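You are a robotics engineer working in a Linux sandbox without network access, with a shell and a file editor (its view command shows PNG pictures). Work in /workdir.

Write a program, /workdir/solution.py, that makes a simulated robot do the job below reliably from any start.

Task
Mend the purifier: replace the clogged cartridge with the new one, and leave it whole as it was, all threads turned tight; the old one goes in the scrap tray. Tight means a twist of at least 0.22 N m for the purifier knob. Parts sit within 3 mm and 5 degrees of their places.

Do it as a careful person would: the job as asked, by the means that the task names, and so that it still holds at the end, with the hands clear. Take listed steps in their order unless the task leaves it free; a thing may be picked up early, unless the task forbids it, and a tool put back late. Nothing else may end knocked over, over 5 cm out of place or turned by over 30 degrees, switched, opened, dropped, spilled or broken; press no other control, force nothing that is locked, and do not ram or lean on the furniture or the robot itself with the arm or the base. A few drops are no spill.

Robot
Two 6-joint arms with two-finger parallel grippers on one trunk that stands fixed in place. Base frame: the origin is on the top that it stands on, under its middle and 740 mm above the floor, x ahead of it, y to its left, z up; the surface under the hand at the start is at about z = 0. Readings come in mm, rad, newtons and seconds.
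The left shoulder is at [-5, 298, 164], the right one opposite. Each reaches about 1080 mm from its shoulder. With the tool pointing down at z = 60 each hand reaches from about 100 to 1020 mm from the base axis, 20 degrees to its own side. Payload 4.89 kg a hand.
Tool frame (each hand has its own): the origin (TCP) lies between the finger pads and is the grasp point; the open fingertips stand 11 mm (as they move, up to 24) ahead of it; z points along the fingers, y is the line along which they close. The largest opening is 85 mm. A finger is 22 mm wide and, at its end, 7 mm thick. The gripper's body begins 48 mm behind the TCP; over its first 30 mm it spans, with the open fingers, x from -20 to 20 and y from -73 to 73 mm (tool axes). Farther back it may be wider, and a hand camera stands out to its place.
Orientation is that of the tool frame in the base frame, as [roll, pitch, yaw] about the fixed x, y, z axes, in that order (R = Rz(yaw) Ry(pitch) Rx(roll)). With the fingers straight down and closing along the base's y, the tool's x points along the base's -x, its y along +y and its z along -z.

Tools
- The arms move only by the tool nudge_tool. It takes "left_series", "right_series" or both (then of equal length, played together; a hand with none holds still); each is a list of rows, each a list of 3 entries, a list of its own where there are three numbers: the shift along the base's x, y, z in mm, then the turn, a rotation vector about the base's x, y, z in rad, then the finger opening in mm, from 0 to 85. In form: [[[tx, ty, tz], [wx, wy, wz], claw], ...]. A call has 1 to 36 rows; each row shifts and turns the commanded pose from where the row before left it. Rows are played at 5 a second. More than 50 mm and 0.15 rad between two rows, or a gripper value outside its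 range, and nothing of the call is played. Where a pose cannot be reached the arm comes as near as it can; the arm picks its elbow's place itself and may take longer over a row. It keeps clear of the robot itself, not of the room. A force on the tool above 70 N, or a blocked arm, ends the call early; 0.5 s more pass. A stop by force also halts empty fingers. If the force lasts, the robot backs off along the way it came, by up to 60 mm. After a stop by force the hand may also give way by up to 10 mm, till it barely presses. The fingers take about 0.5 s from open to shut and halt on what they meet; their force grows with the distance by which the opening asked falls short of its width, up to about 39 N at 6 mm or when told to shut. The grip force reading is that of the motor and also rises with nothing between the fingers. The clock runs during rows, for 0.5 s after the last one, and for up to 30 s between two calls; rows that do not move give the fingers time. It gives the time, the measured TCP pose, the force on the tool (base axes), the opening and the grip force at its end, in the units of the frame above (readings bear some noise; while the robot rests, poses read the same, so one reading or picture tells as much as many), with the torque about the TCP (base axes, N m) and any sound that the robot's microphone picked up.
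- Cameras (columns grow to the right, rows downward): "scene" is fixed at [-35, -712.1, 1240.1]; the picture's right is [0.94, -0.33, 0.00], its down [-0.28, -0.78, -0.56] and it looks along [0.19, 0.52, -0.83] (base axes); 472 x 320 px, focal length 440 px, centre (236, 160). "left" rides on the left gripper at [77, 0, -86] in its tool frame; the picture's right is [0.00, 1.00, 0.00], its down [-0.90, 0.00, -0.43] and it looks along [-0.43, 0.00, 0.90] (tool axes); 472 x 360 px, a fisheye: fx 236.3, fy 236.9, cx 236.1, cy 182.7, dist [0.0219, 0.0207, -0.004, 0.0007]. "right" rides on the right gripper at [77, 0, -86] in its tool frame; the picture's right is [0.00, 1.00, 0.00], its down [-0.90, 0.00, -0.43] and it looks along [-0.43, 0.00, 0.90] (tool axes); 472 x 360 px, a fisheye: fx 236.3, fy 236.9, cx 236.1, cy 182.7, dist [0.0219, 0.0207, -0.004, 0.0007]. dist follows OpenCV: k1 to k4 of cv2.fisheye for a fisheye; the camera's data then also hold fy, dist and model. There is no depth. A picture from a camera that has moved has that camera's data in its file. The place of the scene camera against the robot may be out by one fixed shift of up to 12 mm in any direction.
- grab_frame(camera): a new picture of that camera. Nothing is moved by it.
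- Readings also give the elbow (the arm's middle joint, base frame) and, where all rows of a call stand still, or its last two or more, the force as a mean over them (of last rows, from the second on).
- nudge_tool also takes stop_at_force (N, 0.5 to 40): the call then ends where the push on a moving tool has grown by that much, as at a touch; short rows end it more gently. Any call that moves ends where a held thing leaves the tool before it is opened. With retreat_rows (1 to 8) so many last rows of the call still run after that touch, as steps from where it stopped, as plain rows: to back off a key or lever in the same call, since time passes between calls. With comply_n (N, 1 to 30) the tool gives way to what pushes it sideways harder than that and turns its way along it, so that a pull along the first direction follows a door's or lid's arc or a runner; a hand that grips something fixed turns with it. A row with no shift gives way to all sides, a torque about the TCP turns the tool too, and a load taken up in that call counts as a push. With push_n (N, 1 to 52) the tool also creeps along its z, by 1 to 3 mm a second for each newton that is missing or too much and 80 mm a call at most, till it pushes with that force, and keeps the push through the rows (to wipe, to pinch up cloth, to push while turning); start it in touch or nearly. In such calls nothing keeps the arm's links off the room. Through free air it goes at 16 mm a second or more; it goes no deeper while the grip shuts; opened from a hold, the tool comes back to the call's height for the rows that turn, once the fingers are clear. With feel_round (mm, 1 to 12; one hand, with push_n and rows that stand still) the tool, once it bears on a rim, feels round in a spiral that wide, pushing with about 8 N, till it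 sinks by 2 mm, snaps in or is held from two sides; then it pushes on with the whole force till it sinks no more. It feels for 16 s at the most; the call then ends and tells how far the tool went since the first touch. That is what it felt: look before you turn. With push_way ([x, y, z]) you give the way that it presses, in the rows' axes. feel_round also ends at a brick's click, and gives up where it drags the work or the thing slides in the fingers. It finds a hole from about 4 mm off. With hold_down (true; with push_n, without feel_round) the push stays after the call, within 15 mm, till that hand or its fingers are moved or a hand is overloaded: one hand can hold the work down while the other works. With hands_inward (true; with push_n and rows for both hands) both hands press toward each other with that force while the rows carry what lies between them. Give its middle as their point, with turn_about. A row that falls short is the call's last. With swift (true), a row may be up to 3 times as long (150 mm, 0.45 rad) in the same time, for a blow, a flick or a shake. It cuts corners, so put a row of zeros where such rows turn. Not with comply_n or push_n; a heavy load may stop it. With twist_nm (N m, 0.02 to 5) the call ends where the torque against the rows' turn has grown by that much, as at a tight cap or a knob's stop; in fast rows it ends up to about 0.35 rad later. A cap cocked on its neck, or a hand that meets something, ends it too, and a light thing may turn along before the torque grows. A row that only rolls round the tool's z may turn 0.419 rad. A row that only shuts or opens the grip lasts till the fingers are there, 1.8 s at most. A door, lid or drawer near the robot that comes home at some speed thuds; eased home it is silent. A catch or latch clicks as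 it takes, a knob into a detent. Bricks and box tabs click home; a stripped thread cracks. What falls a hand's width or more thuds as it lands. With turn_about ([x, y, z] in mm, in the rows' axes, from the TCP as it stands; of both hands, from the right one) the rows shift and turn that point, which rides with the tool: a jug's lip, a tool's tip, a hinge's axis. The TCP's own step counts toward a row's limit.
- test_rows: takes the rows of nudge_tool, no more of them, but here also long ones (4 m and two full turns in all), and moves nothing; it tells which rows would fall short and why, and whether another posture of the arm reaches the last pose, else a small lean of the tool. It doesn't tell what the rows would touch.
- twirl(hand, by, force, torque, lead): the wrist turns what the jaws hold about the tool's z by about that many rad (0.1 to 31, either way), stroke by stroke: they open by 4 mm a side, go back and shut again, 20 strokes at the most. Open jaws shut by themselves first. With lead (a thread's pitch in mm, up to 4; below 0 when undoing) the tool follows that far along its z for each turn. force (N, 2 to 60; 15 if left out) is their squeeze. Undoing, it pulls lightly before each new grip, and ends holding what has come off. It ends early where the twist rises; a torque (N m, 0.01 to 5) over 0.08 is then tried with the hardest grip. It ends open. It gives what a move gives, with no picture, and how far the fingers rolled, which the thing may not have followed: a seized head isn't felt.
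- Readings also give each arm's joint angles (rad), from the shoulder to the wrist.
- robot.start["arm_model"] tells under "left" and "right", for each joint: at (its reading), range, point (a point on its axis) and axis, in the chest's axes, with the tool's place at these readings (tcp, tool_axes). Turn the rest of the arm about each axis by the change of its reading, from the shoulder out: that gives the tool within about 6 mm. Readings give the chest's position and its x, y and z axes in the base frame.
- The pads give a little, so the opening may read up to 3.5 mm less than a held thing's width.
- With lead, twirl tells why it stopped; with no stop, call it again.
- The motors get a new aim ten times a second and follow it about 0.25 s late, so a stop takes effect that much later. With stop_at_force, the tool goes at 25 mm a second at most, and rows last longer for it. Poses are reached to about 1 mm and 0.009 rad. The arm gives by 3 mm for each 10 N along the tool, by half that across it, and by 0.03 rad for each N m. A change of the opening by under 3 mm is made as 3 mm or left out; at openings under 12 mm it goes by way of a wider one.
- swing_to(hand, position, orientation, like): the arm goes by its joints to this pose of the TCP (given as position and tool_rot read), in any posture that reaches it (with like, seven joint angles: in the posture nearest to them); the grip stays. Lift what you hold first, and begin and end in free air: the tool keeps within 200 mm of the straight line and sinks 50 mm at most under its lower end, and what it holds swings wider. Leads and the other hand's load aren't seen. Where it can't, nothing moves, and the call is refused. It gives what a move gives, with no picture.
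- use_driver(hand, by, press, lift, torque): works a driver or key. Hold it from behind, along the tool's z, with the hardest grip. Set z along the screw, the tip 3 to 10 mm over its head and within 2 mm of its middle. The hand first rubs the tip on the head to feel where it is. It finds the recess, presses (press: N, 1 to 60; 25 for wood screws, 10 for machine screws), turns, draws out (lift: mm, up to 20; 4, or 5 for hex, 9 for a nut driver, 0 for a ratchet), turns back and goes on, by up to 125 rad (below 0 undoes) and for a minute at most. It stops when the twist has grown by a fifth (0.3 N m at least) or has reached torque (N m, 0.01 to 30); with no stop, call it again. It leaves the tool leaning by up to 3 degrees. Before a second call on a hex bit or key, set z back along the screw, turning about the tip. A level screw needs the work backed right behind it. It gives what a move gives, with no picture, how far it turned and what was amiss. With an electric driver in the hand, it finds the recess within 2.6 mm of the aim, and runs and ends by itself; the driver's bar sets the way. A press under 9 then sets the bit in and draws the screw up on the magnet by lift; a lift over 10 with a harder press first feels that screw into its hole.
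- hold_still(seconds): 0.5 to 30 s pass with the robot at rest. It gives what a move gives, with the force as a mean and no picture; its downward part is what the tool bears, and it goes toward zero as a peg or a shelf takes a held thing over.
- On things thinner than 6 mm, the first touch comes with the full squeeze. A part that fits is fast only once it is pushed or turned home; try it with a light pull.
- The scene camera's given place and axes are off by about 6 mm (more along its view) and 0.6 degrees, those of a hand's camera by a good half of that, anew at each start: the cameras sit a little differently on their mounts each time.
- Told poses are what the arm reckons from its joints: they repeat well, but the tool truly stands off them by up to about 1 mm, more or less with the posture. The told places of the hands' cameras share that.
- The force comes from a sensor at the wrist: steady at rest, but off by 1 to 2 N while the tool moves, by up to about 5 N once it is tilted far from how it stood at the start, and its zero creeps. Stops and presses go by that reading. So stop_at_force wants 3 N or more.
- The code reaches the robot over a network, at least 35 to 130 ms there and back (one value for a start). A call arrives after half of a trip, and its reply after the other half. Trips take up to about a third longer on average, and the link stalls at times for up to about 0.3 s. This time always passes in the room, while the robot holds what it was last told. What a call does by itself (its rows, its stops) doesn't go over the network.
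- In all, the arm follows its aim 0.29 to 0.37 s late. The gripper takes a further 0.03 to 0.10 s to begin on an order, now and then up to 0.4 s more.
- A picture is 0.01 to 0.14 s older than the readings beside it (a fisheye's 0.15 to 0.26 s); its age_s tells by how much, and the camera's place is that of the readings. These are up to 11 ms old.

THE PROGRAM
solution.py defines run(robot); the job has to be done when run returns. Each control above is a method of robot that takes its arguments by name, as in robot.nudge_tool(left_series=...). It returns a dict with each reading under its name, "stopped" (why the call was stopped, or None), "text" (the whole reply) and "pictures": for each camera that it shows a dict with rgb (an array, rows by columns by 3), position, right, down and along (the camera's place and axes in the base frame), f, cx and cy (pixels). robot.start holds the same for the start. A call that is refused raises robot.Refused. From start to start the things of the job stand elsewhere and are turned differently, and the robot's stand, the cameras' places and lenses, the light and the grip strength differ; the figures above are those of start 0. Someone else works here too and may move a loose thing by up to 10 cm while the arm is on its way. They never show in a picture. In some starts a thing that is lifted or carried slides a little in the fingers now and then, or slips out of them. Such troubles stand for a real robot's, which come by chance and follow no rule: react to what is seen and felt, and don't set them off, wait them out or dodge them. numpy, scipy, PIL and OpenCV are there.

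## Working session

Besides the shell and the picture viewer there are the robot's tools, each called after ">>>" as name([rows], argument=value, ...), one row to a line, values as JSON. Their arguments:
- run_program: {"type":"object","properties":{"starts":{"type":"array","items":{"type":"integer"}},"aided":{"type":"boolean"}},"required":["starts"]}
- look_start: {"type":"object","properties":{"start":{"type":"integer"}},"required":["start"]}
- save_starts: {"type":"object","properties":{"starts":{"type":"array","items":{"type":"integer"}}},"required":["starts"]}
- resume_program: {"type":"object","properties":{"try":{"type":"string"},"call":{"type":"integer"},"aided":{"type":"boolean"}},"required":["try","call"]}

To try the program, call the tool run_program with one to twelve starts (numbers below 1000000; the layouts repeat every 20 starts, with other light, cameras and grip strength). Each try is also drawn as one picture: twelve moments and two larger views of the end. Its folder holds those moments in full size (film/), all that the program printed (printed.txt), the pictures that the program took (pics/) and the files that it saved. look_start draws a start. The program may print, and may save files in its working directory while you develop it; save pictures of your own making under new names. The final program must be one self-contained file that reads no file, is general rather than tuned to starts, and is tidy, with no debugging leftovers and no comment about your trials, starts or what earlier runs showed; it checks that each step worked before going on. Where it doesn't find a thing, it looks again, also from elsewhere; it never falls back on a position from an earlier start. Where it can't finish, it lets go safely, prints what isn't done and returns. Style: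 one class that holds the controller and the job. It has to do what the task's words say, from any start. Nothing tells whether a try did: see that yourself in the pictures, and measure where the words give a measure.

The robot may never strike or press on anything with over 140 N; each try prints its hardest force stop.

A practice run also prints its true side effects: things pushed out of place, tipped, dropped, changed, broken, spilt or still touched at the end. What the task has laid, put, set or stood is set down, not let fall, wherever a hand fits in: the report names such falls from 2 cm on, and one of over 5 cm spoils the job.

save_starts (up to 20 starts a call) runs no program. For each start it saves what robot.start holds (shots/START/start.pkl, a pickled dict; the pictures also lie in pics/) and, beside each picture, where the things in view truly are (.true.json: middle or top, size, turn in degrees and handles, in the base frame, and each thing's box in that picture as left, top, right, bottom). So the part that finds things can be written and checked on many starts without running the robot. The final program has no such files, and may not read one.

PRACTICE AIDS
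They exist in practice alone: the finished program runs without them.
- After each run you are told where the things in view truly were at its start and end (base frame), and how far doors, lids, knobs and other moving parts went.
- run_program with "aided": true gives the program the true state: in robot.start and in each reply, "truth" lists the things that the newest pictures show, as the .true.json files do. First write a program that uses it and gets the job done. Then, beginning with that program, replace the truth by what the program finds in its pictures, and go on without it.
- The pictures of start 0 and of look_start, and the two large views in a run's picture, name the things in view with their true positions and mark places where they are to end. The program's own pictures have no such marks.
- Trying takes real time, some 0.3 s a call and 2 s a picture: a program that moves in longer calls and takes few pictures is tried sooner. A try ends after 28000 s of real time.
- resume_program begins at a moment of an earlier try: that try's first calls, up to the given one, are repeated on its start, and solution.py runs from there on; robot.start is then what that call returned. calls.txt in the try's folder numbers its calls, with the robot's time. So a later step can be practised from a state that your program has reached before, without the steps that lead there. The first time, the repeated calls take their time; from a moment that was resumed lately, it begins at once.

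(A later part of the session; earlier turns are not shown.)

```bash
cd /workdir && sed -n '/STEP scrap/,$p' runs/017_start13/dev.txt | cut -c1-190 | grep -v "^     seen knob" | head -150
```

```text
== STEP scrap t 309.4
   grip clogged cartridge [ 284. -128.  108.] [-0.95, -0.3] open 69.2 tests 7 cpu 0.2
   #85 look 18 t316 at [ 283.4 -127.4  172.6   -1.    -0.3] w 69.3
     seen clogged cartridge [ 284.5 -129.2   71.9] ax [  0   0 100] agr 0.93/0.50 fill 0.92 | err [-0.5  0.8 -0.1] tilt 0
   #86 t319 nudge_tool {'stop_at_force': 7} [ 283.1 -126.9  108.5] F [-0.1, -0.4, 0.5] T 0.03 w 69.3  | 
   #91 t324 nudge_tool {} [ 281.2 -125.4  184.4] F [-0.2, -0.5, -0.7] T 0.02 w 0.0  | stopped in row 7 (left hand): the held thing left the tool
Setback: the clogged cartridge slipped from the fingers.
   #96 look 20 t331 at [ 281.1 -125.7  340.1   -1.     0. ] w 60.7
     NEWPOSE clogged cartridge [ 285.7 -130.1   70.3] ax [  0   0 100] agr 0.91/0.50 fill 1.00 | err [ 0.7 -0.1 -1.7] tilt 0
   grip clogged cartridge [ 284. -128.  107.] [-0.95, -0.3] open 69.2 tests 7 cpu 0.2
   #107 look 21 t336 at [ 284.7 -127.2  171.2   -1.    -0.3] w 69.6
     seen clogged cartridge [ 284.8 -129.3   72.1] ax [  0   0 100] agr 0.91/0.50 fill 0.92 | err [-0.2  0.7  0.1] tilt 0
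   #108 t340 nudge_tool {'stop_at_force': 7} [ 282.6 -127.5  108.7] F [-0.8, -0.3, 0.4] T 0.07 w 69.6  | 
   #116 look 23 t349 at [ 282.2 -126.   239.3   -1.    -0.3] w 40.9
     HELD [ 7.3 -0.  36. ] clogged cartridge [ 284.3 -129.   202.7] ax [ -1   1 100] agr 0.79/0.60 fill 0.98 | err [-0.7  1.  -0.3] tilt 1 true in hand [ 6.   0.2 36.1]
   release clogged cartridge [199. 245.  88.] [-2.79, -0.28] axis [ 0. -0.  1.]
   #120 look 24 t356 at [198.3 245.3 122.2  -2.8  -0.3] w 40.3
     HELD [ 7.5  0.  36.9] clogged cartridge [195.2 244.1  84.7] ax [  0   0 100] agr 0.65/0.60 fill 0.86 | err [ 0.2  0.1 -0.3] tilt 1 true in hand [ 7.2 -0.1 36.7]
   #121 t359 nudge_tool {'stop_at_force': 4} [199.1 246.   88.5] F [-0.2, -0.2, 1.2] T 0.0 w 40.3  | stopped in row 15 (left hand): touch
   #125 look 25 t363 at [199.4 245.9 158.5  -2.8  -0.3] w 62.7
     seen clogged cartridge [197.7 245.3  51.5] ax [  0   0 100] agr 0.70/0.78 fill 1.00 | err [ 1.7  0.3 -0.5] tilt 0
== STEP put_in new cartridge t 363.4
   grip new cartridge [ 221. -254.   86.] [-0.95, 0.0] open 69.2 tests 1 cpu 0.0
   #130 look 26 t373 at [ 220.7 -255.2  151.7   -0.9    0. ] w 69.6
     seen new cartridge [ 218.6 -253.2   47.5] ax [  0   0 100] agr 0.81/0.76 fill 1.00 | err [-0.4  0.8 -0.5] tilt 0
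   #131 t377 nudge_tool {'stop_at_force': 7} [ 218.7 -253.2   84.6] F [-0.7, -0.9, 0.8] T 0.01 w 69.6  | 
   #138 look 28 t382 at [ 218.2 -252.8  110.8   -1.     0. ] w 40.9
     HELD [ 0.  -0.  37.4] new cartridge [ 218.1 -252.7   73.4] ax [ -1   1 100] agr 0.81/0.55 fill 1.00 | err [-0.9  1.3  0.4] tilt 0 true in hand [-1.6  0.1 37.8]
   #142 look 29 t388 at [ 285.3 -130.8  238.1   -1.     0. ] w 40.9
     HELD [-0.2 -0.  37.4] new cartridge [ 285.  -130.4  200.7] ax [  0   0 100] agr 0.84/0.55 fill 1.00 | err [-1.   0.6  0.7] tilt 1 true in hand [-1.3  0.5 38.1]
   #143 t395 nudge_tool {'stop_at_force': 5} [ 285.  -130.8  109.9] F [-1.6, -0.1, 0.8] T 0.01 w 40.9  | stopped in row 29 (left hand): touch
   #144 t396 nudge_tool {'push_n': 12} [ 284.9 -130.7  109.9] F [-3.5, 3.1, 12.1] T 0.01 w 40.9  | 
   #148 look 30 t401 at [ 285.9 -130.7  174.9   -0.9    0. ] w 62.0
     seen new cartridge [ 284.7 -129.3   73. ] ax [  0   0 100] agr 1.00/0.50 fill 0.92 | err [-1.3  0.7  1. ] tilt 0
== STEP put_in housing t 400.6
   grip housing [ 141. -133.   92.] [-0.95, 0.0] open 85 tests 1 cpu 0.0
   #153 look 31 t406 at [ 140.5 -133.   157.4   -1.     0. ] w 84.8
     seen housing [ 140.  -131.9   54. ] ax [  0   0 100] agr 0.90/1.00 fill 0.94 | err [-0.   0.1  0. ] tilt 0 hole 0.29
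   #154 t410 nudge_tool {'stop_at_force': 7} [ 140.  -132.1   91.9] F [-0.6, -0.6, 1.1] T 0.01 w 84.8  | 
   #160 look 33 t415 at [ 139.7 -131.8  116.7   -1.     0. ] w 56.8
     HELD [-0.3  0.  38.2] housing [ 139.9 -132.1   78.5] ax [  0   0 100] agr 0.83/0.72 fill 1.00 | err [-0.1 -1.1 -0.5] tilt 0 true in hand [ 0.5  0.7 37.7]
   #161 t417 nudge_tool {} [ 207.5 -130.7  214.9] F [-1.1, -0.7, -0.3] T -0.02 w 0.0  | stopped in row 7 (left hand): the held thing left the tool
Setback: the housing slipped from the fingers.
   #166 look 34 t423 at [ 207.  -130.8  339.3   -1.1   -0. ] w 60.1
     NEWPOSE housing [ 140.7 -208.8   28. ] ax [-52 -86   0] agr 0.95/1.00 fill 1.00 | err [-0.3 -0.8 -1. ] tilt 90
   grip housing [ 141. -209.   38.] [-2.11, 0.0] open 85 tests 1 cpu 0.0
   #171 look 35 t429 at [ 141.3 -208.9  139.7   -2.1    0. ] w 84.8
     seen housing [ 140.7 -208.7   28. ] ax [-52 -86   0] agr 0.97/1.00 fill 1.00 | err [-0.3 -0.7 -1. ] tilt 90
   #172 t434 nudge_tool {'stop_at_force': 7} [ 140.4 -208.9   37.2] F [-0.5, -0.8, 0.6] T 0.01 w 84.8  | 
   #178 look 37 t439 at [ 140.3 -209.    62.4   -2.1   -0. ] w 56.8
     HELD [-0.2  0.  11.1] housing [ 140.2 -209.2   51.3] ax [-52 -85  -2] agr 0.82/0.64 fill 1.00 | err [-0.8 -1.2 -1.7] tilt 90 true in hand [1.2 0.1 9.4]
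   release housing [ 140. -132.   40.] [-1.22, -0.02] axis [ 0.3 -0.9  0. ]
   #182 look 38 t443 at [ 139.7 -131.9   78.5   -1.2   -0. ] w 56.8
     HELD [-0.3 -0.   9.9] housing [ 139.8 -132.3   68.6] ax [ 35 -94   1] agr 0.85/0.64 fill 1.00 | err [-0.2 -0.3 -0.4] tilt 89 true in hand [-0.   0.2  9.5]
   #183 t447 nudge_tool {'stop_at_force': 4} [ 139.9 -131.7   38.6] F [-0.7, -0.6, 1.1] T 0.01 w 56.8  | stopped in row 16 (left hand): touch
   #187 look 39 t451 at [ 139.6 -131.4  108.4   -1.2   -0. ] w 77.9
     seen housing [ 143.7 -129.6   28.5] ax [ 35 -94  -1] agr 0.94/1.00 fill 1.00 | err [ 0.7 -0.6 -0.5] tilt 90
   grip housing [ 153. -155.   35.] [-1.21, 0.8] open 77.4 tests 1 cpu 0.0
   #192 look 40 t457 at [ 153.2 -154.6  140.5   -1.2    0.8] w 77.9
     seen housing [ 143.8 -128.8   28.4] ax [ 35 -94   0] agr 1.00/1.00 fill 1.00 | err [ 0.8  0.2 -0.6] tilt 90
   #193 t462 nudge_tool {'stop_at_force': 7} [ 153.6 -154.9   34.2] F [-2.2, -0.9, 2.6] T -0.24 w 77.9  | 
   #198 t467 nudge_tool {} [ 164.4 -186.6   81.3] F [-2.0, -0.2, 4.5] T -0.25 w 0.0  | stopped in row 6 (left hand): the held thing left the tool
Setback: the housing slipped from the fingers.
   #201 left hand out of reach, approached as far as the arm can: row 5 (row 5: joint 3 at its end (1 is at the shoulder); short by 6.0 mm and 0.0 rad)
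   #203 look 42 t473 at [ 164.4 -185.5  335.    -1.2    0.8] w 59.7
     NEWPOSE housing [ 150.6 -145.6   28.2] ax [-37  93   0] agr 0.94/1.00 fill 1.00 | err [1.6 0.4 0.2] tilt 90
   grip housing [ 146. -135.   38.] [-1.19, -0.3] open 85 tests 1 cpu 0.0
   #208 look 43 t480 at [ 146.3 -135.1  140.3   -1.2   -0.3] w 85.1
     seen housing [ 148.8 -146.2   27.2] ax [-37  93   3] agr 0.95/1.00 fill 1.00 | err [-0.2 -0.2 -0.8] tilt 90
   #209 t485 nudge_tool {'stop_at_force': 7} [ 144.5 -135.9   35.9] F [-0.4, -0.4, 0.4] T 0.04 w 85.1  | 
Setback: the housing is no longer between the fingers.
   grip housing [ 159. -172.   35.] [-1.19, 0.8] open 77.4 tests 1 cpu 0.0
   #218 look 45 t495 at [ 159.2 -172.3  139.8   -1.2    0.8] w 77.2
     seen housing [ 149.1 -145.8   27.8] ax [ 37 -93   0] agr 1.00/1.00 fill 1.00 | err [ 0.1  0.2 -0.2] tilt 90
   #219 t500 nudge_tool {'stop_at_force': 7} [ 159.1 -171.1   34.2] F [-2.2, -0.4, 2.1] T -0.21 w 77.2  | 
   #227 look 47 t508 at [ 172.3 -204.    80.8   -1.2    0.8] w 56.8
     HELD [14.5  0.  25.5] housing [ 161.8 -177.6   73.5] ax [ 37 -93   3] agr 0.63/0.69 fill 1.00 | err [-1.2  1.4 -0.5] tilt 90 true in hand [13.7  0.6 23.9]
   release housing [ 139. -126.   83.] [-1.48, -0.74] axis [-0.  0.  1.]
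   #231 look 48 t513 at [ 140.3 -125.8  120.8   -1.5   -0.7] w 56.8
     HELD [13.5  0.  25. ] housing [ 140.9 -132.5   93.2] ax [  0  -1 100] agr 0.91/0.69 fill 1.00 | err [-0.1 -1.5 -0.8] tilt 2 true in hand [14.1  0.2 23.4]
   #232 t517 nudge_tool {'stop_at_force': 4} [ 139.4 -126.1   81.9] F [0.0, 0.3, 1.3] T 0.04 w 56.8  | stopped in row 16 (left hand): touch
   #236 look 49 t521 at [ 139.5 -126.1  151.6   -1.5   -0.7] w 78.5
     seen housing [ 139.7 -130.4   54. ] ax [  0   0 100] agr 0.81/1.00 fill 1.00 | err [-0.3 -1.4  0. ] tilt 0 hole 0.17
   grip housing [ 140. -130.   92.] [-0.95, 0.0] open 85 tests 1 cpu 0.0
   #241 look 50 t527 at [ 139.4 -130.3  158.    -1.     0. ] w 85.1
     seen housing [ 140.2 -129.5   54. ] ax [  0   0 100] agr 0.90/1.00 fill 0.93 | err [ 0.2 -0.5  0. ] tilt 0 hole 0.27
   #242 t531 nudge_tool {'stop_at_force': 7} [ 140.5 -128.9   91.6] F [-0.9, -1.1, 1.1] T 0.01 w 85.1  | 
   #251 look 52 t539 at [ 140.5 -128.9  117.    -1.    -0. ] w 58.1
     HELD [-0.1  0.  39.1] housing [ 140.6 -129.    77.9] ax [  0   0 100] agr 0.87/0.72 fill 1.00 | err [ 0.6 -0.  -1.1] tilt 0 true in hand [ 0.3 -0.7 38. ]
   #255 look 53 t545 at [ 285.2 -129.7  245.5   -1.    -0. ] w 58.1
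     HELD [ 0.2 -0.  38.5] housing [ 285.2 -129.7  207. ] ax [  0   0 100] agr 0.87/0.74 fill 1.00 | err [ 0.2 -0.7 -0. ] tilt 0 true in hand [ 0.9  0.4 38.5]
   #256 t551 nudge_tool {'stop_at_force': 5} [ 285.3 -130.6  116.2] F [-0.7, -0.6, 1.8] T 0.02 w 58.1  | stopped in row 29 (left hand): touch
   #257 t553 nudge_tool {'push_n': 12} [ 285.6 -130.8  116.1] F [-0.3, 1.2, 10.3] T 0.0 w 58.1  | 
   #261 look 54 t558 at [ 285.3 -129.9  181.7   -1.    -0. ] w 77.9
     seen housing [ 285.2 -130.4   78. ] ax [  0   0 100] agr 0.84/0.75 fill 0.97 | err [ 0.2 -0.4  0. ] tilt 0
== STEP screw_on t 557.8
   grip knob [184. -29.  25.] [-0.95, 0.0] open 63.2 tests 1 cpu 0.0
   #266 look 55 t563 at [184.  -29.3 139.8  -1.    0. ] w 62.7
   #267 t569 nudge_tool {'stop_at_force': 7} [183.5 -28.   24.7] F [-0.6, -0.4, 1.0] T 0.01 w 62.7  | 
   #274 look 57 t575 at [185.2 -29.1  49.5  -1.   -0. ] w 33.7
     HELD [-0.4 -0.  15.8] knob [185.4 -29.4  33.7] ax [ -1   1 100] agr 0.84/0.60 fill 1.00 | err [ 1.4 -1.4 -1.3] tilt 0 true in hand [ 1.6 -0.3 14.5]
   #278 look 58 t582 at [ 285.1 -130.   178.8    1.2    0. ] w 33.7
     HELD [ 0.6 -0.  15.6] knob [ 284.9 -130.7  163.3] ax [  0  -1 100] agr 0.95/0.60 fill 0.95 | err [-0.1  1.3 -0.7] tilt 1 true in hand [ 1.8 -0.6 14.8]
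     seen housing [ 285.4 -130.4   78.9] ax [  0   0 100] agr 0.77/0.40 fill 1.00 | err [ 0.4 -0.4  0.9] tilt 0
   #283 look 59 t586 at [ 285.3 -128.9  177.5    1.2    0. ] w 33.7
     HELD [ 0.3 -0.  15.7] knob [ 285.1 -129.5  161.8] ax [  0  -1 100] agr 0.94/0.58 fill 0.93 | err [ 0.1  1.5 -1.2] tilt 1 true in hand [ 1.8 -0.5 14.5]
   #284 t588 nudge_tool {'stop_at_force': 4} [ 285.1 -129.7  165.6] F [-0.4, -0.5, 1.1] T -0.01 w 33.7  | stopped in row 7 (left hand): touch
   #285 t592 nudge_tool {'push_n': 5, 'twist_nm': 0.2} [ 285.6 -130.1  165.8] F [-2.1, 0.7, 7.1] T -0.01 w 33.7  | 
   #286 t594 nudge_tool {'stop_at_force': 8} [ 285.  -129.7  173.2] F [-0.4, -1.0, -0.3] T -0.02 w 33.7  | 
Setback: the knob did not catch its thread.
   #293 look 60 t608 at [ 285.4 -129.4  178.4    1.2    0. ] w 33.7
     HELD [ 0.2 -0.  14.7] knob [ 285.2 -130.   163.8] ax [  0   0 100] agr 0.86/0.60 fill 1.00 | err [ 0.2  2.  -3.2] tilt 9 true in hand [ 2.3 -0.4 11.5]
   #294 t610 nudge_tool {'stop_at_force': 4} [ 285.5 -129.4  162.6] F [-0.3, -0.5, 1.1] T 0.0 w 33.7  | stopped in row 8 (left hand): touch
   #295 t614 nudge_tool {'push_n': 5, 'twist_nm': 0.2} [ 285.7 -129.7  162.8] F [-1.3, -2.7, 5.1] T 0.0 w 33.7  | 
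   #296 t616 nudge_tool {'stop_at_force': 8} [ 285.6 -129.8  170.9] F [-0.7, -0.5, -0.1] T -0.02 w 33.7  | 
Setback: the knob did not catch its thread.
   #304 look 61 t630 at [ 286.2 -129.6  177.5    1.3    0. ] w 33.7
     HELD [ 0.4 -0.  13.9] knob [ 286.  -130.3  163.6] ax [  0   1 100] agr 0.89/0.58 fill 1.00 | err [ 1.   1.7 -2.4] tilt 8 true in hand [ 2.3  0.4 11.6]
   #305 t633 nudge_tool {'stop_at_force': 4} [ 284.9 -130.1  162.5] F [-0.2, -0.6, 1.2] T -0.01 w 33.7  | stopped in row 8 (left hand): touch
   #306 t637 nudge_tool {'push_n': 5, 'twist_nm': 0.2} [ 285.2 -130.3  162.5] F [-0.8, -2.6, 6.7] T 0.0 w 33.7  | 
   #307 t639 nudge_tool {'stop_at_force': 8} [ 285.3 -129.9  169.5] F [-0.5, -0.7, -0.8] T -0.03 w 33.7  | 
Setback: the knob did not catch its thread.
   #313 look 62 t651 at [ 285.3 -129.5  176.7    1.2    0. ] w 33.7
     HELD [ 0.4 -0.  13.6] knob [ 285.1 -130.1  163.1] ax [  0   0 100] agr 0.89/0.58 fill 1.00 | err [ 1.1  1.9 -1.9] tilt 8 true in hand [ 2.6  0.5 11.7]
   #314 t654 nudge_tool {'stop_at_force': 4} [ 285.9 -129.4  162.6] F [-0.2, -0.8, 1.6] T -0.01 w 33.7  | stopped in row 8 (left hand): touch
   #315 t658 nudge_tool {'push_n': 5, 'twist_nm': 0.2} [ 286.3 -129.7  162.5] F [-1.0, -1.5, 5.1] T -0.01 w 33.7  | 
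   #316 t659 nudge_tool {'stop_at_force': 8} [ 285.9 -129.7  170.5] F [-0.7, -0.6, -0.3] T -0.04 w 33.7  | 
Setback: the knob did not catch its thread.
   #322 look 63 t672 at [ 285.6 -129.7  177.     1.2    0. ] w 33.7
     HELD [ 0.7 -0.  13.3] knob [ 285.3 -130.5  163.7] ax [  0   0 100] agr 0.93/0.57 fill 0.97 | err [ 0.3  1.5 -1.3] tilt 6 true in hand [ 2.2 -0.2 12. ]
   #323 t674 nudge_tool {'stop_at_force': 4} [ 285.6 -129.7  162. ] F [-0.2, -0.6, 1.3] T -0.02 w 33.7  | stopped in row 8 (left hand): touch
   #324 t678 nudge_tool {'push_n': 5, 'twist_nm': 0.2} [ 285.7 -130.3  162.1] F [-0.8, -0.7, 5.6] T 0.0 w 33.7  | 
   #325 t680 nudge_tool {'stop_at_force': 8} [ 285.6 -130.1  169.8] F [-0.2, -0.8, -0.6] T -0.03 w 33.7  | 
Setback: the knob did not catch its thread.
   #331 look 64 t693 at [ 285.1 -129.5  176.6    1.2    0. ] w 33.7
     HELD [ 0.4 -0.  13.5] knob [ 284.9 -130.1  163.1] ax [  0   0 100] agr 0.88/0.60 fill 0.97 | err [ 0.9  1.9 -1.9] tilt 6 true in hand [ 2.5  0.3 11.6]
   #332 t695 nudge_tool {'stop_at_force': 4} [ 286.1 -129.8  162.1] F [0.1, -0.9, 1.5] T 0.0 w 33.7  | stopped in row 8 (left hand): touch
   #333 t699 nudge_tool {'push_n': 5, 'twist_nm': 0.2} [ 282.5 -131.   162.2] F [-10.2, -2.9, 5.0] T 0.0 w 33.7  | 
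   #334 t701 nudge_tool {'stop_at_force': 8} [ 286.2 -129.1  169.3] F [-0.4, -0.7, -0.1] T -0.01 w 33.7  | 
Setback: the knob did not catch its thread.
   #341 look 65 t715 at [ 285.9 -129.5  176.4    1.2    0. ] w 33.7
     HELD [ 0.5 -0.  13.3] knob [ 285.6 -130.2  163.1] ax [  0   0 100] agr 0.90/0.57 fill 0.98 | err [ 0.6  1.8 -1.9] tilt 5 true in hand [ 2.4  0.  11.5]
   #342 t717 nudge_tool {'stop_at_force': 4} [ 285.9 -129.9  162.1] F [-0.3, -0.6, 1.5] T 0.01 w 33.7  | stopped in row 8 (left hand): touch
   #343 t721 nudge_tool {'push_n': 5, 'twist_nm': 0.2} [ 283.1 -131.   162.1] F [-8.7, -3.5, 4.7] T 0.0 w 33.7  | 
   #344 t723 nudge_tool {'stop_at_force': 8} [ 285.4 -130.2  170.2] F [0.1, -0.7, -0.5] T -0.04 w 33.7  | 
Setback: the knob did not catch its thread.
   #352 look 66 t737 at [ 285.4 -129.7  176.6    1.2    0. ] w 33.7
     HELD [ 0.4 -0.  11. ] knob [ 285.2 -130.3  165.6] ax [  0   0 100] agr 0.92/0.57 fill 1.00 | err [ 0.2  1.7 -1.4] tilt 5 true in hand [ 2.1 -0.3  9.6]
   #353 t740 nudge_tool {'stop_at_force': 4} [ 285.7 -129.8  160.5] F [-0.8, -1.2, 1.7] T -0.01 w 33.7  | stopped in row 8 (left hand): touch
   #354 t744 nudge_tool {'push_n': 5, 'twist_nm': 0.2} [ 283.6 -130.3  159.2] F [-5.3, -2.5, 5.0] T 0.02 w 33.7  | 
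```

View /workdir/runs/017_start13/film.png

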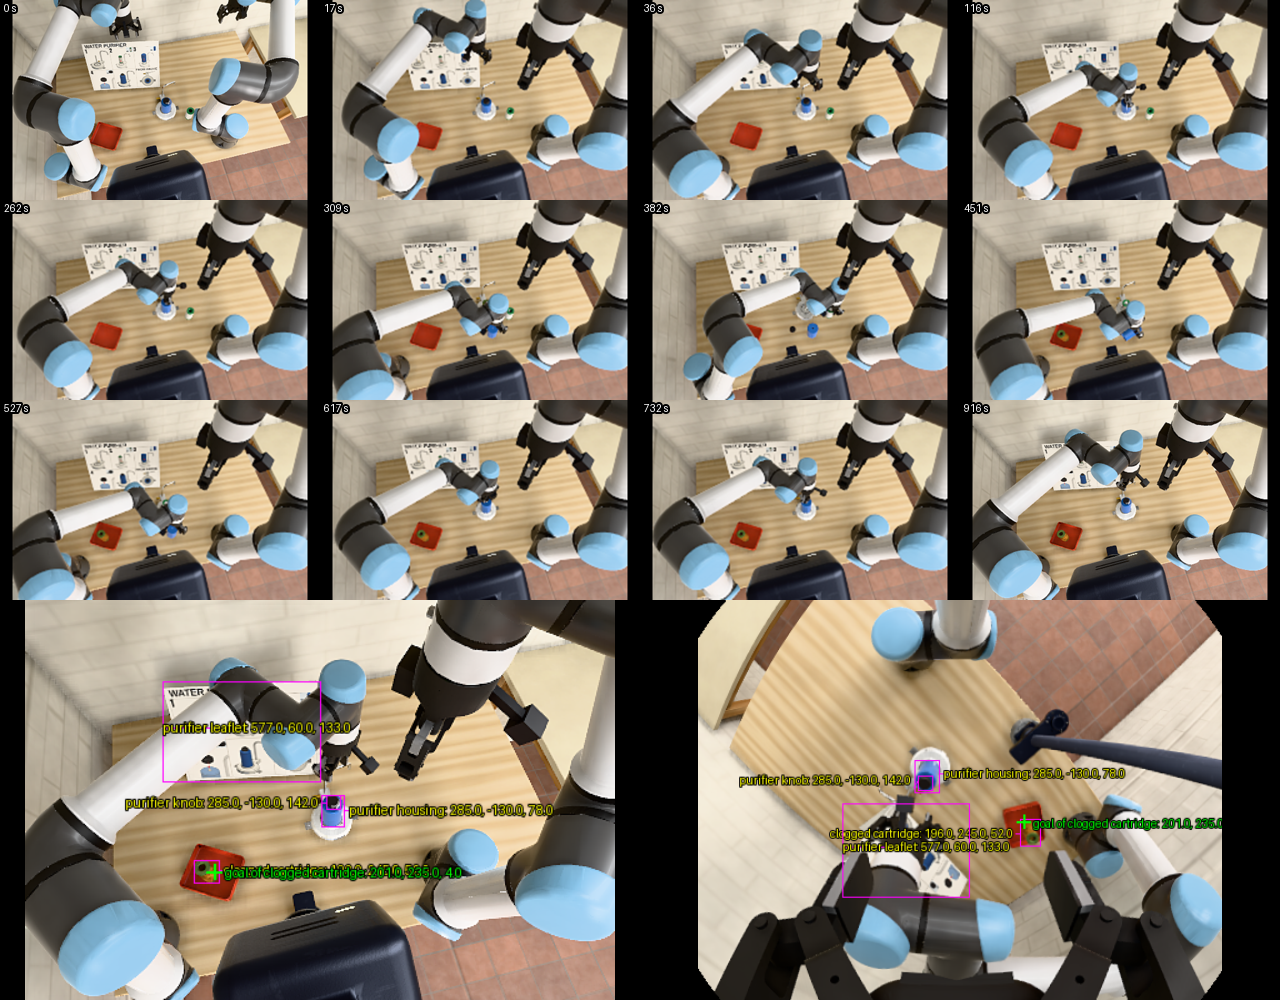

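```bash
cd /workdir; ls; ls dev dev/src; wc -l dev/src/*; cat dev/build.sh; cat dev/src/a_head.py
```

```text
dev
pics
runs
shots
solution.py
start0
dev:
build.sh
cam.py
colours.py
ed.py
evald.py
explib.py
hook.py
mont.py
off.py
src
src_v1
x_drop.py
x_testrows.py

dev/src:
a_head.py
b_arms.py
c_vision.py
d_finding.py
e_maps.py
f_handling.py
g_job.py
y_run.py
   75 dev/src/a_head.py
  159 dev/src/b_arms.py
  187 dev/src/c_vision.py
  200 dev/src/d_finding.py
  119 dev/src/e_maps.py
  215 dev/src/f_handling.py
  186 dev/src/g_job.py
    4 dev/src/y_run.py
 1145 total
#!/bin/bash
# usage: build.sh [dev [extra.py]]
cd /workdir
cat dev/src/[a-y]_*.py > solution.py
if [ "$1" = dev ]; then cat dev/hook.py >> solution.py; [ -n "$2" ] && cat "$2" >> solution.py; fi
python3 -m py_compile solution.py && rm -rf __pycache__ && wc -l solution.py
"""Replace the cartridge of a counter-top water purifier.

One hand undoes the knob, sets knob and housing aside, takes the clogged cartridge to the scrap
tray, fits the new one and closes the purifier again, while the other arm waits out of the way.
Everything is found with the hand camera, by fitting the outlines of the known shapes. A part that
slips from the fingers is looked for, stood up and taken again.

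Lengths are in mm and angles in rad. A stance of the hand is [x, y, z, yaw, pitch]; the pose of a
part is its middle and the axis toward its top.
"""
from contextlib import suppress
from itertools import islice, product
from types import SimpleNamespace as Record

import cv2
import numpy as np
from scipy.spatial.transform import Rotation

X, Y, Z = np.eye(3)
RISE = np.array([0.0, 0.0, 1.0, 0.0, 0.0])
STILL = [0.0, 0.0, 0.0]
SIDES = {'left': 1, 'right': -1}

# The loose parts. A shape is a stack of circles (height over the part's middle, radius) in the
# part's colour, and core is the half length of what lies between two shapes; seat is the height of
# the part's middle in the purifier; hold is where the TCP takes it, over its middle; holed is the end
# (1 top, -1 bottom) that has a small hole in it, or 0 where both ends are alike.
CAPS = [[(41, 20.2), (47.5, 20.7)], [(-47.5, 20.7), (-41, 20.2)]]
PARTS = {
    'knob': Record(radius=18, height=20, seat=142, hold=15, colour='dark', core=0, holed=-1,
                   shapes=[[(-10, 16.3), (3.7, 18.2), (10, 12.6)]]),
    'housing': Record(radius=29, height=108, seat=78, hold=38, colour='blue', core=0, holed=1,
                      shapes=[[(-54, 28.8), (50.7, 28.8), (54, 25.9)]]),
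    'clogged cartridge': Record(radius=21, height=95, seat=71.5, hold=38, colour='olive', core=41, holed=0,
                                shapes=CAPS),
    'new cartridge': Record(radius=21, height=95, seat=71.5, hold=38, colour='green', core=41, holed=0,
                            shapes=CAPS),
}
KNOB, HOUSING, OLD, NEW = PARTS

PITCHES = (0, -0.3, 0.3, -0.55, 0.55, -0.8, 0.8)
ROD_TOP = 141
LEAD = 1.25
TWIST = 0.38
FOOT = Record(radius=63, top=24)
TRAY = Record(half=np.array([75, 65]), rim=30, floor=4)
LEAFLET = Record(half=210, depth=193, height=265)
WOOD = np.array([200.0, 170.0, 120.0])

# Upright columns (x, y, radius, top) round what is in the way. The purifier's are given from its
# axis, with x toward the spout: foot, collar, rod, lugs, valve block and spout.
PURIFIER = ([(0, 0, FOOT.radius, FOOT.top), (0, 0, 37, 35), (0, 0, 4, ROD_TOP), (0, 72, 11, 8), (0, -72, 11, 8),
             (70, 0, 14, 28), (88, 0, 14, 28), (82, 25, 10, 22)]
            + [(92 + 1.5 * i, -7.5 * i, 6, 153) for i in range(11)])
MAST = [(-10, 0, 60, 90), (-25, 0, 30, 900), (35, 15, 34, 118), (35, -15, 34, 118)]

# The cells of the table's maps.
CELL = 4.0
GRID = np.stack(np.meshgrid(np.arange(-300, 1000, CELL), np.arange(-800, 800, CELL), indexing='ij'), axis=-1)


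class PurifierJob:
    def __init__(self, robot):
        self.robot = robot
        self.state = robot.start
        self.hand = 'left'
        self.claw = 85.0
        chest, axes = np.array(self.state['chest position']), np.array(self.state['chest axes'])
        self.bases = {hand: (chest + self.state['arm_model'][hand]['point'][0] @ axes)[:2] for hand in SIDES}
        self.mount = np.zeros(6)
        self.table = np.zeros(GRID.shape[:2], bool)
        self.centre = self.spout = self.tray = self.leaflet = self.held = None
        self.poses, self.last_places = {}, {}
        self.shunned = []
```

```bash
cd /workdir; cat dev/src/b_arms.py
```

```text
    # ------------------------------------------------------------------ geometry

    @staticmethod
    def turn(vector):
        return cv2.Rodrigues(np.asarray(vector, float))[0]

    @staticmethod
    def wrap(angle):
        return (angle + np.pi) % (2 * np.pi) - np.pi

    @staticmethod
    def level(angle):
        return np.array([np.cos(angle), np.sin(angle), 0.0])

    @staticmethod
    def apart(first, second):
        """The distance between two places, seen from above."""
        return np.linalg.norm(first[..., :2] - second[..., :2], axis=-1)

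    @staticmethod
    def ring(axis, count):
        """Unit vectors evenly round an axis."""
        first = np.cross(axis, Y if abs(axis[1]) < 0.8 else X)
        first /= np.linalg.norm(first)
        angles = np.arange(count)[:, None] * 2 * np.pi / count
        return np.cos(angles) * first + np.sin(angles) * np.cross(axis, first)

    def orientation(self, stance):
        return self.turn(stance[3] * Z) @ self.turn(stance[4] * Y) @ np.diag([-1.0, 1.0, -1.0])

    def heading(self, wrist):
        """The direction of the arm's plane when the wrist is over this place."""
        x, y = wrist[:2] - self.bases[self.hand]
        return np.arctan2(y, x) + SIDES[self.hand] * np.arcsin(134 / max(np.hypot(x, y), 134))

    def posture(self, stance):
        """The middles of the left wrist's three housings in a stance, and whether the arm can take it."""
        base, forward = self.bases['left'], self.orientation(stance)[:, 2]
        wrist = stance[:3] - 242 * forward
        heading = self.heading(wrist)
        across = self.level(heading + np.pi / 2)
        link = np.cross(forward, across)
        bend = wrist - 100 * link / np.linalg.norm(link)
        housings = np.array([wrist, bend, bend + 127 * across])
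        out, up = (bend[:2] - base) @ self.level(heading)[:2], bend[2] - 164
        span = np.clip(np.hypot(out, up), 205, 805)
        lift = np.arctan2(up, out) + np.arccos((425 ** 2 + span ** 2 - 392 ** 2) / (2 * 425 * span))
        in_range = out > 20 and 205 < span < 805 and abs(stance[3] - heading) < 2.85 - abs(stance[4]) / 2
        off_walls = max(425 * np.cos(lift) * np.sin(heading), *(housings[:, 1] - base[1])) < 85 and housings[:, 0].max() < 660
        shoulder_free = all((pose.middle[:2] - base) @ self.level(heading)[:2] > 95 for pose in self.poses.values()
                            if pose.middle[2] > 40 and self.apart(pose.middle, base) < 250)
        return housings, in_range and off_walls and shoulder_free

    @staticmethod
    def hand_boxes(opening):
        """The gripper as boxes in the tool frame (low and high corner); body and camera come last."""
        half = opening / 2
        tip = np.sqrt(57 ** 2 - (half - 5) ** 2) - 32
        finger = [((-11, half, tip - 20), (11, half + 8, tip)),
                  ((-11, half, tip - 40), (11, half + 14, tip - 20)),
                  ((-18, half - 2, tip - 62), (18, half + 24, tip - 38)),
                  ((-19, min(half, 22), -64), (19, half + 31, min(tip - 52, -44)))]
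        mirrored = [((low[0], -high[1], low[2]), (high[0], -low[1], high[2])) for low, high in finger]
        span = 63 + 0.12 * opening
        return finger + mirrored + [((-20, -span, -78), (20, span, -62)),
                                    ((-40, -48, -190), (40, 48, -72)), ((40, -16, -120), (98, 16, -83))]

    @staticmethod
    def box_points(box, spacing):
        sides = [np.linspace(low, high, int((high - low) / spacing) + 2) for low, high in zip(*box)]
        points = np.stack(np.meshgrid(*sides), axis=-1).reshape(-1, 3)
        return points[np.sum((points == box[0]) | (points == box[1]), axis=1) >= 1]

    # ------------------------------------------------------------------ moving the arm

    def reading(self, name):
        return np.array(self.state[f'{self.hand}_{name}'], float)

    def tool(self):
        """The TCP and the tool's axes."""
        return self.reading('position'), Rotation.from_euler('xyz', self.reading('tool_rot')).as_matrix()

    def stance(self):
        """The hand's stance; its yaw runs on past a half turn, as the wrist does."""
        position, rotation = self.tool()
        joints = self.reading('joint angles')
        rough = SIDES[self.hand] * (joints[6] - joints[0])
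        yaw = rough + self.wrap(np.arctan2(-rotation[0, 1], rotation[1, 1]) - rough)
        return np.r_[position, yaw, np.arctan2(rotation[2, 0], -rotation[2, 2])]

    def moves(self, stances):
        """The shifts and turns that lead from where the tool is through these stances."""
        position, rotation = self.tool()
        for stance in stances:
            aim = self.orientation(stance)
            yield stance[:3] - position, Rotation.from_matrix(aim @ rotation.T).as_rotvec()
            position, rotation = stance[:3], aim

    def series(self, moves):
        return {f'{self.hand}_series': [[list(map(float, shift)), list(map(float, turn)), float(self.claw)] for shift, turn in moves]}

    def can_reach(self, stance):
        """Ask the robot whether it could come down into a stance, clear of its own body."""
        way = np.linspace(self.stance(), stance, 5)
        way[:, 2] = stance[2] + 150
        text = self.robot.test_rows(**self.series(self.moves([*way, stance - 8 * RISE])))['text']
        return str(len(way) + 1) not in text.partition('(')[0]

    def play(self, moves, **options):
        """Play rows of (shift, turn) and tell why they were stopped, if they were."""
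        self.state = self.robot.nudge_tool(**self.series(moves), **options)
        stop = self.state['stopped'] or ''
        if self.held and ('left the tool' in stop or self.reading('grip_width') < 14):
            name, self.held = self.held.name, None
            self.last_places[name] = self.tool()[0]
            raise RuntimeError(f'the {name} slipped from the fingers')
        return stop

    def pause(self, rows, **options):
        return self.play([(STILL, STILL)] * rows, **options)

    def grip(self, opening):
        self.claw = min(opening, 85.0)
        self.pause(3)

    def follow(self, stances, step, touch=None):
        """Move through these stances, step mm a row. With touch (N), tell whether the hand met something."""
        path = [self.stance()]
        for goal in stances:
            change = goal - path[-1]
            count = int(max(np.linalg.norm(change[:3]) / step, np.linalg.norm(change[3:]) / 0.12)) + 1
            path.extend(np.linspace(path[-1], goal, count + 1)[1:])
        for first in range(1, len(path), 36):
            leg = path[first:first + 36]
            stop = self.play(self.moves(leg), **({'stop_at_force': touch} if touch else {}))
            if stop and touch:
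                return True
            if stop or np.linalg.norm(self.tool()[0] - leg[-1][:3]) > 8:
                raise RuntimeError(f'the arm did not get where it was sent ({stop or "it fell short"})')
        return False

    def settle(self, stance):
        """Make the last small step to a stance, until the readings agree with it."""
        for _ in range(3):
            if np.linalg.norm((self.stance() - stance) * [1, 1, 0.3, 20, 100]) > 0.6:
                self.follow([stance], 10)

    def fold_away(self, hand):
        """Draw an arm up and in, with its shoulder turned back from the table."""
        working, self.hand = self.hand, hand
        start, side = self.stance(), SIDES[hand]
        heading = self.heading(start)
        out = (start[:2] - self.bases[hand]) @ self.level(heading)[:2]
        legs = np.vstack([np.linspace([heading, out, start[2] + 30], [heading, 260, 620], 4),
                          np.linspace([heading, 260, 620], [-0.8 * side, 200, 700], 6)[1:]])
        self.follow([np.r_[self.bases[hand] + (out * self.level(angle) + 134 * self.level(angle - side * np.pi / 2))[:2],
                           height, angle, 0] for angle, out, height in legs], 40)
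        self.hand = working
```

```bash
cd /workdir; cat dev/src/g_job.py dev/src/y_run.py
```

```text
    # ------------------------------------------------------------------ the purifier

    def twirl(self, by, **options):
        self.state = self.robot.twirl(hand=self.hand, by=by, force=35, lead=float(np.sign(by) * LEAD), **options)
        self.claw = float(self.reading('grip_width'))
        return self.state['stopped'] or ''

    def unscrew(self):
        for _ in range(6):
            if 'come off' in self.twirl(-31):
                return
        raise RuntimeError('the knob does not come off')

    def over_rod(self, swing=0):
        """Carry the held part to just over the rod and line it up; gives the stance that would seat it."""
        name, yaw = self.held.name, self.heading(self.centre) + swing
        hover = self.centre + (ROD_TOP + PARTS[name].height / 2 + 12) * Z
        self.travel(self.stance_for(self.held, hover + 16 * Z, yaw))
        for _ in range(3):
            self.settle(self.stance_for(self.held, hover, yaw))
            self.observe()
            if self.apart(self.stance_for(self.held, hover, yaw), self.stance()) < 0.8:
                break
        return self.stance_for(self.held, self.seated(name).middle, yaw)

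    def insert(self):
        """Slide the held cartridge or housing down the rod and press it home."""
        name, home = self.held.name, self.over_rod()
        for _ in range(4):
            self.follow([home + 22 * RISE, home - 8 * RISE] if self.stance()[2] > home[2] + 25 else [home - 8 * RISE], 5, touch=5)
            if self.stance()[2] < home[2] + 5:
                break
            self.pause(3, push_n=10, feel_round=5)
            home[:2] = self.stance()[:2]
        else:
            self.lift_off_rod()
            raise RuntimeError(f'the {name} does not go onto its seat')
        self.pause(4, push_n=12)
        self.let_go(self.seated(name))
        self.check_seated(name)

    def check_seated(self, name):
        pose = self.poses[name]
        if not self.on_rod(pose) or abs(pose.middle[2] - PARTS[name].seat) > 5:
            raise RuntimeError(f'the {name} does not sit in its place')

    def start_thread(self):
        """Set the held knob on the rod and turn it until a light pull shows that the thread holds it."""
        home = self.over_rod(2.2)
        if not self.follow([home], 3, touch=4):
            raise RuntimeError('the knob did not meet the rod')
        self.play([(STILL, -0.25 * Z)] * 16, push_n=5, twist_nm=0.2)
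        resting = self.stance()
        if not self.follow([resting + 10 * RISE], 2, touch=8):
            raise RuntimeError('the knob did not catch its thread')
        self.follow([resting + RISE], 2)
        self.poses[KNOB], self.held = self.seated(KNOB), None

    def tighten(self):
        for _ in range(6):
            if 'twist' in self.twirl(31, torque=TWIST):
                break
        else:
            raise RuntimeError('the knob does not come tight')
        self.follow([self.stance() + 65 * RISE], 20)
        self.observe()
        self.check_seated(KNOB)

    # ------------------------------------------------------------------ the steps of the job

    def survey(self):
        self.fold_away('right')
        views = self.find_purifier()
        self.table |= self.top_view(views, 'wood', 0) > 0.5
        self.find_spout(views)
        self.find_leaflet(views)
        self.find_tray(views)
        if cartridge := self.detect(views, NEW):
            self.poses[NEW] = cartridge
        self.locate_tray()
        self.locate(NEW)
        return True

    def locate_tray(self):
        for stance in self.lookouts(self.centre):
            if self.tray:
                return
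            self.travel(stance)
            self.observe()
        raise LookupError('the scrap tray is nowhere to be seen')

    def set_aside(self, name):
        """Bring a part from the purifier onto the table."""
        place = self.centre if self.held else self.locate(name).middle
        if self.apart(place, self.centre) < FOOT.radius + PARTS[name].radius or self.in_tray(place):
            self.take(name)
            self.park()
        return True

    def scrap(self):
        self.locate_tray()
        self.take(OLD)
        release = self.tray and self.release(self.held, self.tray_spots())
        if not release:
            self.park()
            return False
        self.set_down(release)
        return self.in_tray(self.poses[OLD].middle, 15)

    def take_upright(self, name):
        """Take a part, and tell whether it is held from above. If not, it is put down nearer to upright."""
        self.take(name)
        if not self.changes(self.held):
            return True
        self.park()
        return False

    def put_in(self, name):
        if upright := self.take_upright(name):
            self.insert()
        return upright

    def screw_on(self):
        if upright := self.take_upright(KNOB):
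            self.start_thread()
            self.tighten()
        return upright

    def look_over(self):
        """Rise clear of the work, and see that the clogged cartridge is still in the tray."""
        if not self.held:
            self.travel(np.r_[self.centre[:2], 340, self.heading(self.centre) + 1.6, 0])
            self.observe()
            self.locate_tray()
            if self.in_tray(self.locate(OLD).middle):
                return True
        self.scrap()
        return False

    def clear_hand(self):
        """After a setback, rise from whatever the hand was at."""
        if not self.held:
            self.grip(max(self.reading('grip_width'), self.claw, 60))
        self.follow([self.stance() + (15 if self.held else 70 if self.stance()[2] < 280 else 0) * RISE], 15)

    def attempt(self, step, *arguments):
        """Repeat a step until it tells that it is done."""
        troubled = False
        for _ in range(12):
            try:
                if troubled:
                    troubled = False
                    self.clear_hand()
                if step(*arguments):
                    return
            except RuntimeError as setback:
                print(f'Setback: {setback}.')
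                troubled = True
        raise LookupError('twelve tries came to nothing')

    def leave_safely(self):
        """Put down what is in the hand and rise clear, as far as that can be done."""
        for _ in range(3):
            with suppress(RuntimeError, self.robot.Refused):
                if self.held:
                    self.park()
                self.clear_hand()
                return

    def run(self):
        steps = [('find the things', self.survey),
                 ('take the knob off', self.set_aside, KNOB),
                 ('take the housing off', self.set_aside, HOUSING),
                 ('put the clogged cartridge in the tray', self.scrap),
                 ('fit the new cartridge', self.put_in, NEW),
                 ('put the housing back', self.put_in, HOUSING),
                 ('screw the knob tight', self.screw_on),
                 ('look the work over', self.look_over)]
        try:
            while steps:
                self.attempt(*steps[0][1:])
                steps.pop(0)
            print('The purifier is mended.')
        except (LookupError, self.robot.Refused) as reason:
            self.leave_safely()
            print(f'Stopped: {reason}. Not done: {", ".join(step[0] for step in steps)}.')


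def run(robot):
    PurifierJob(robot).run()
```

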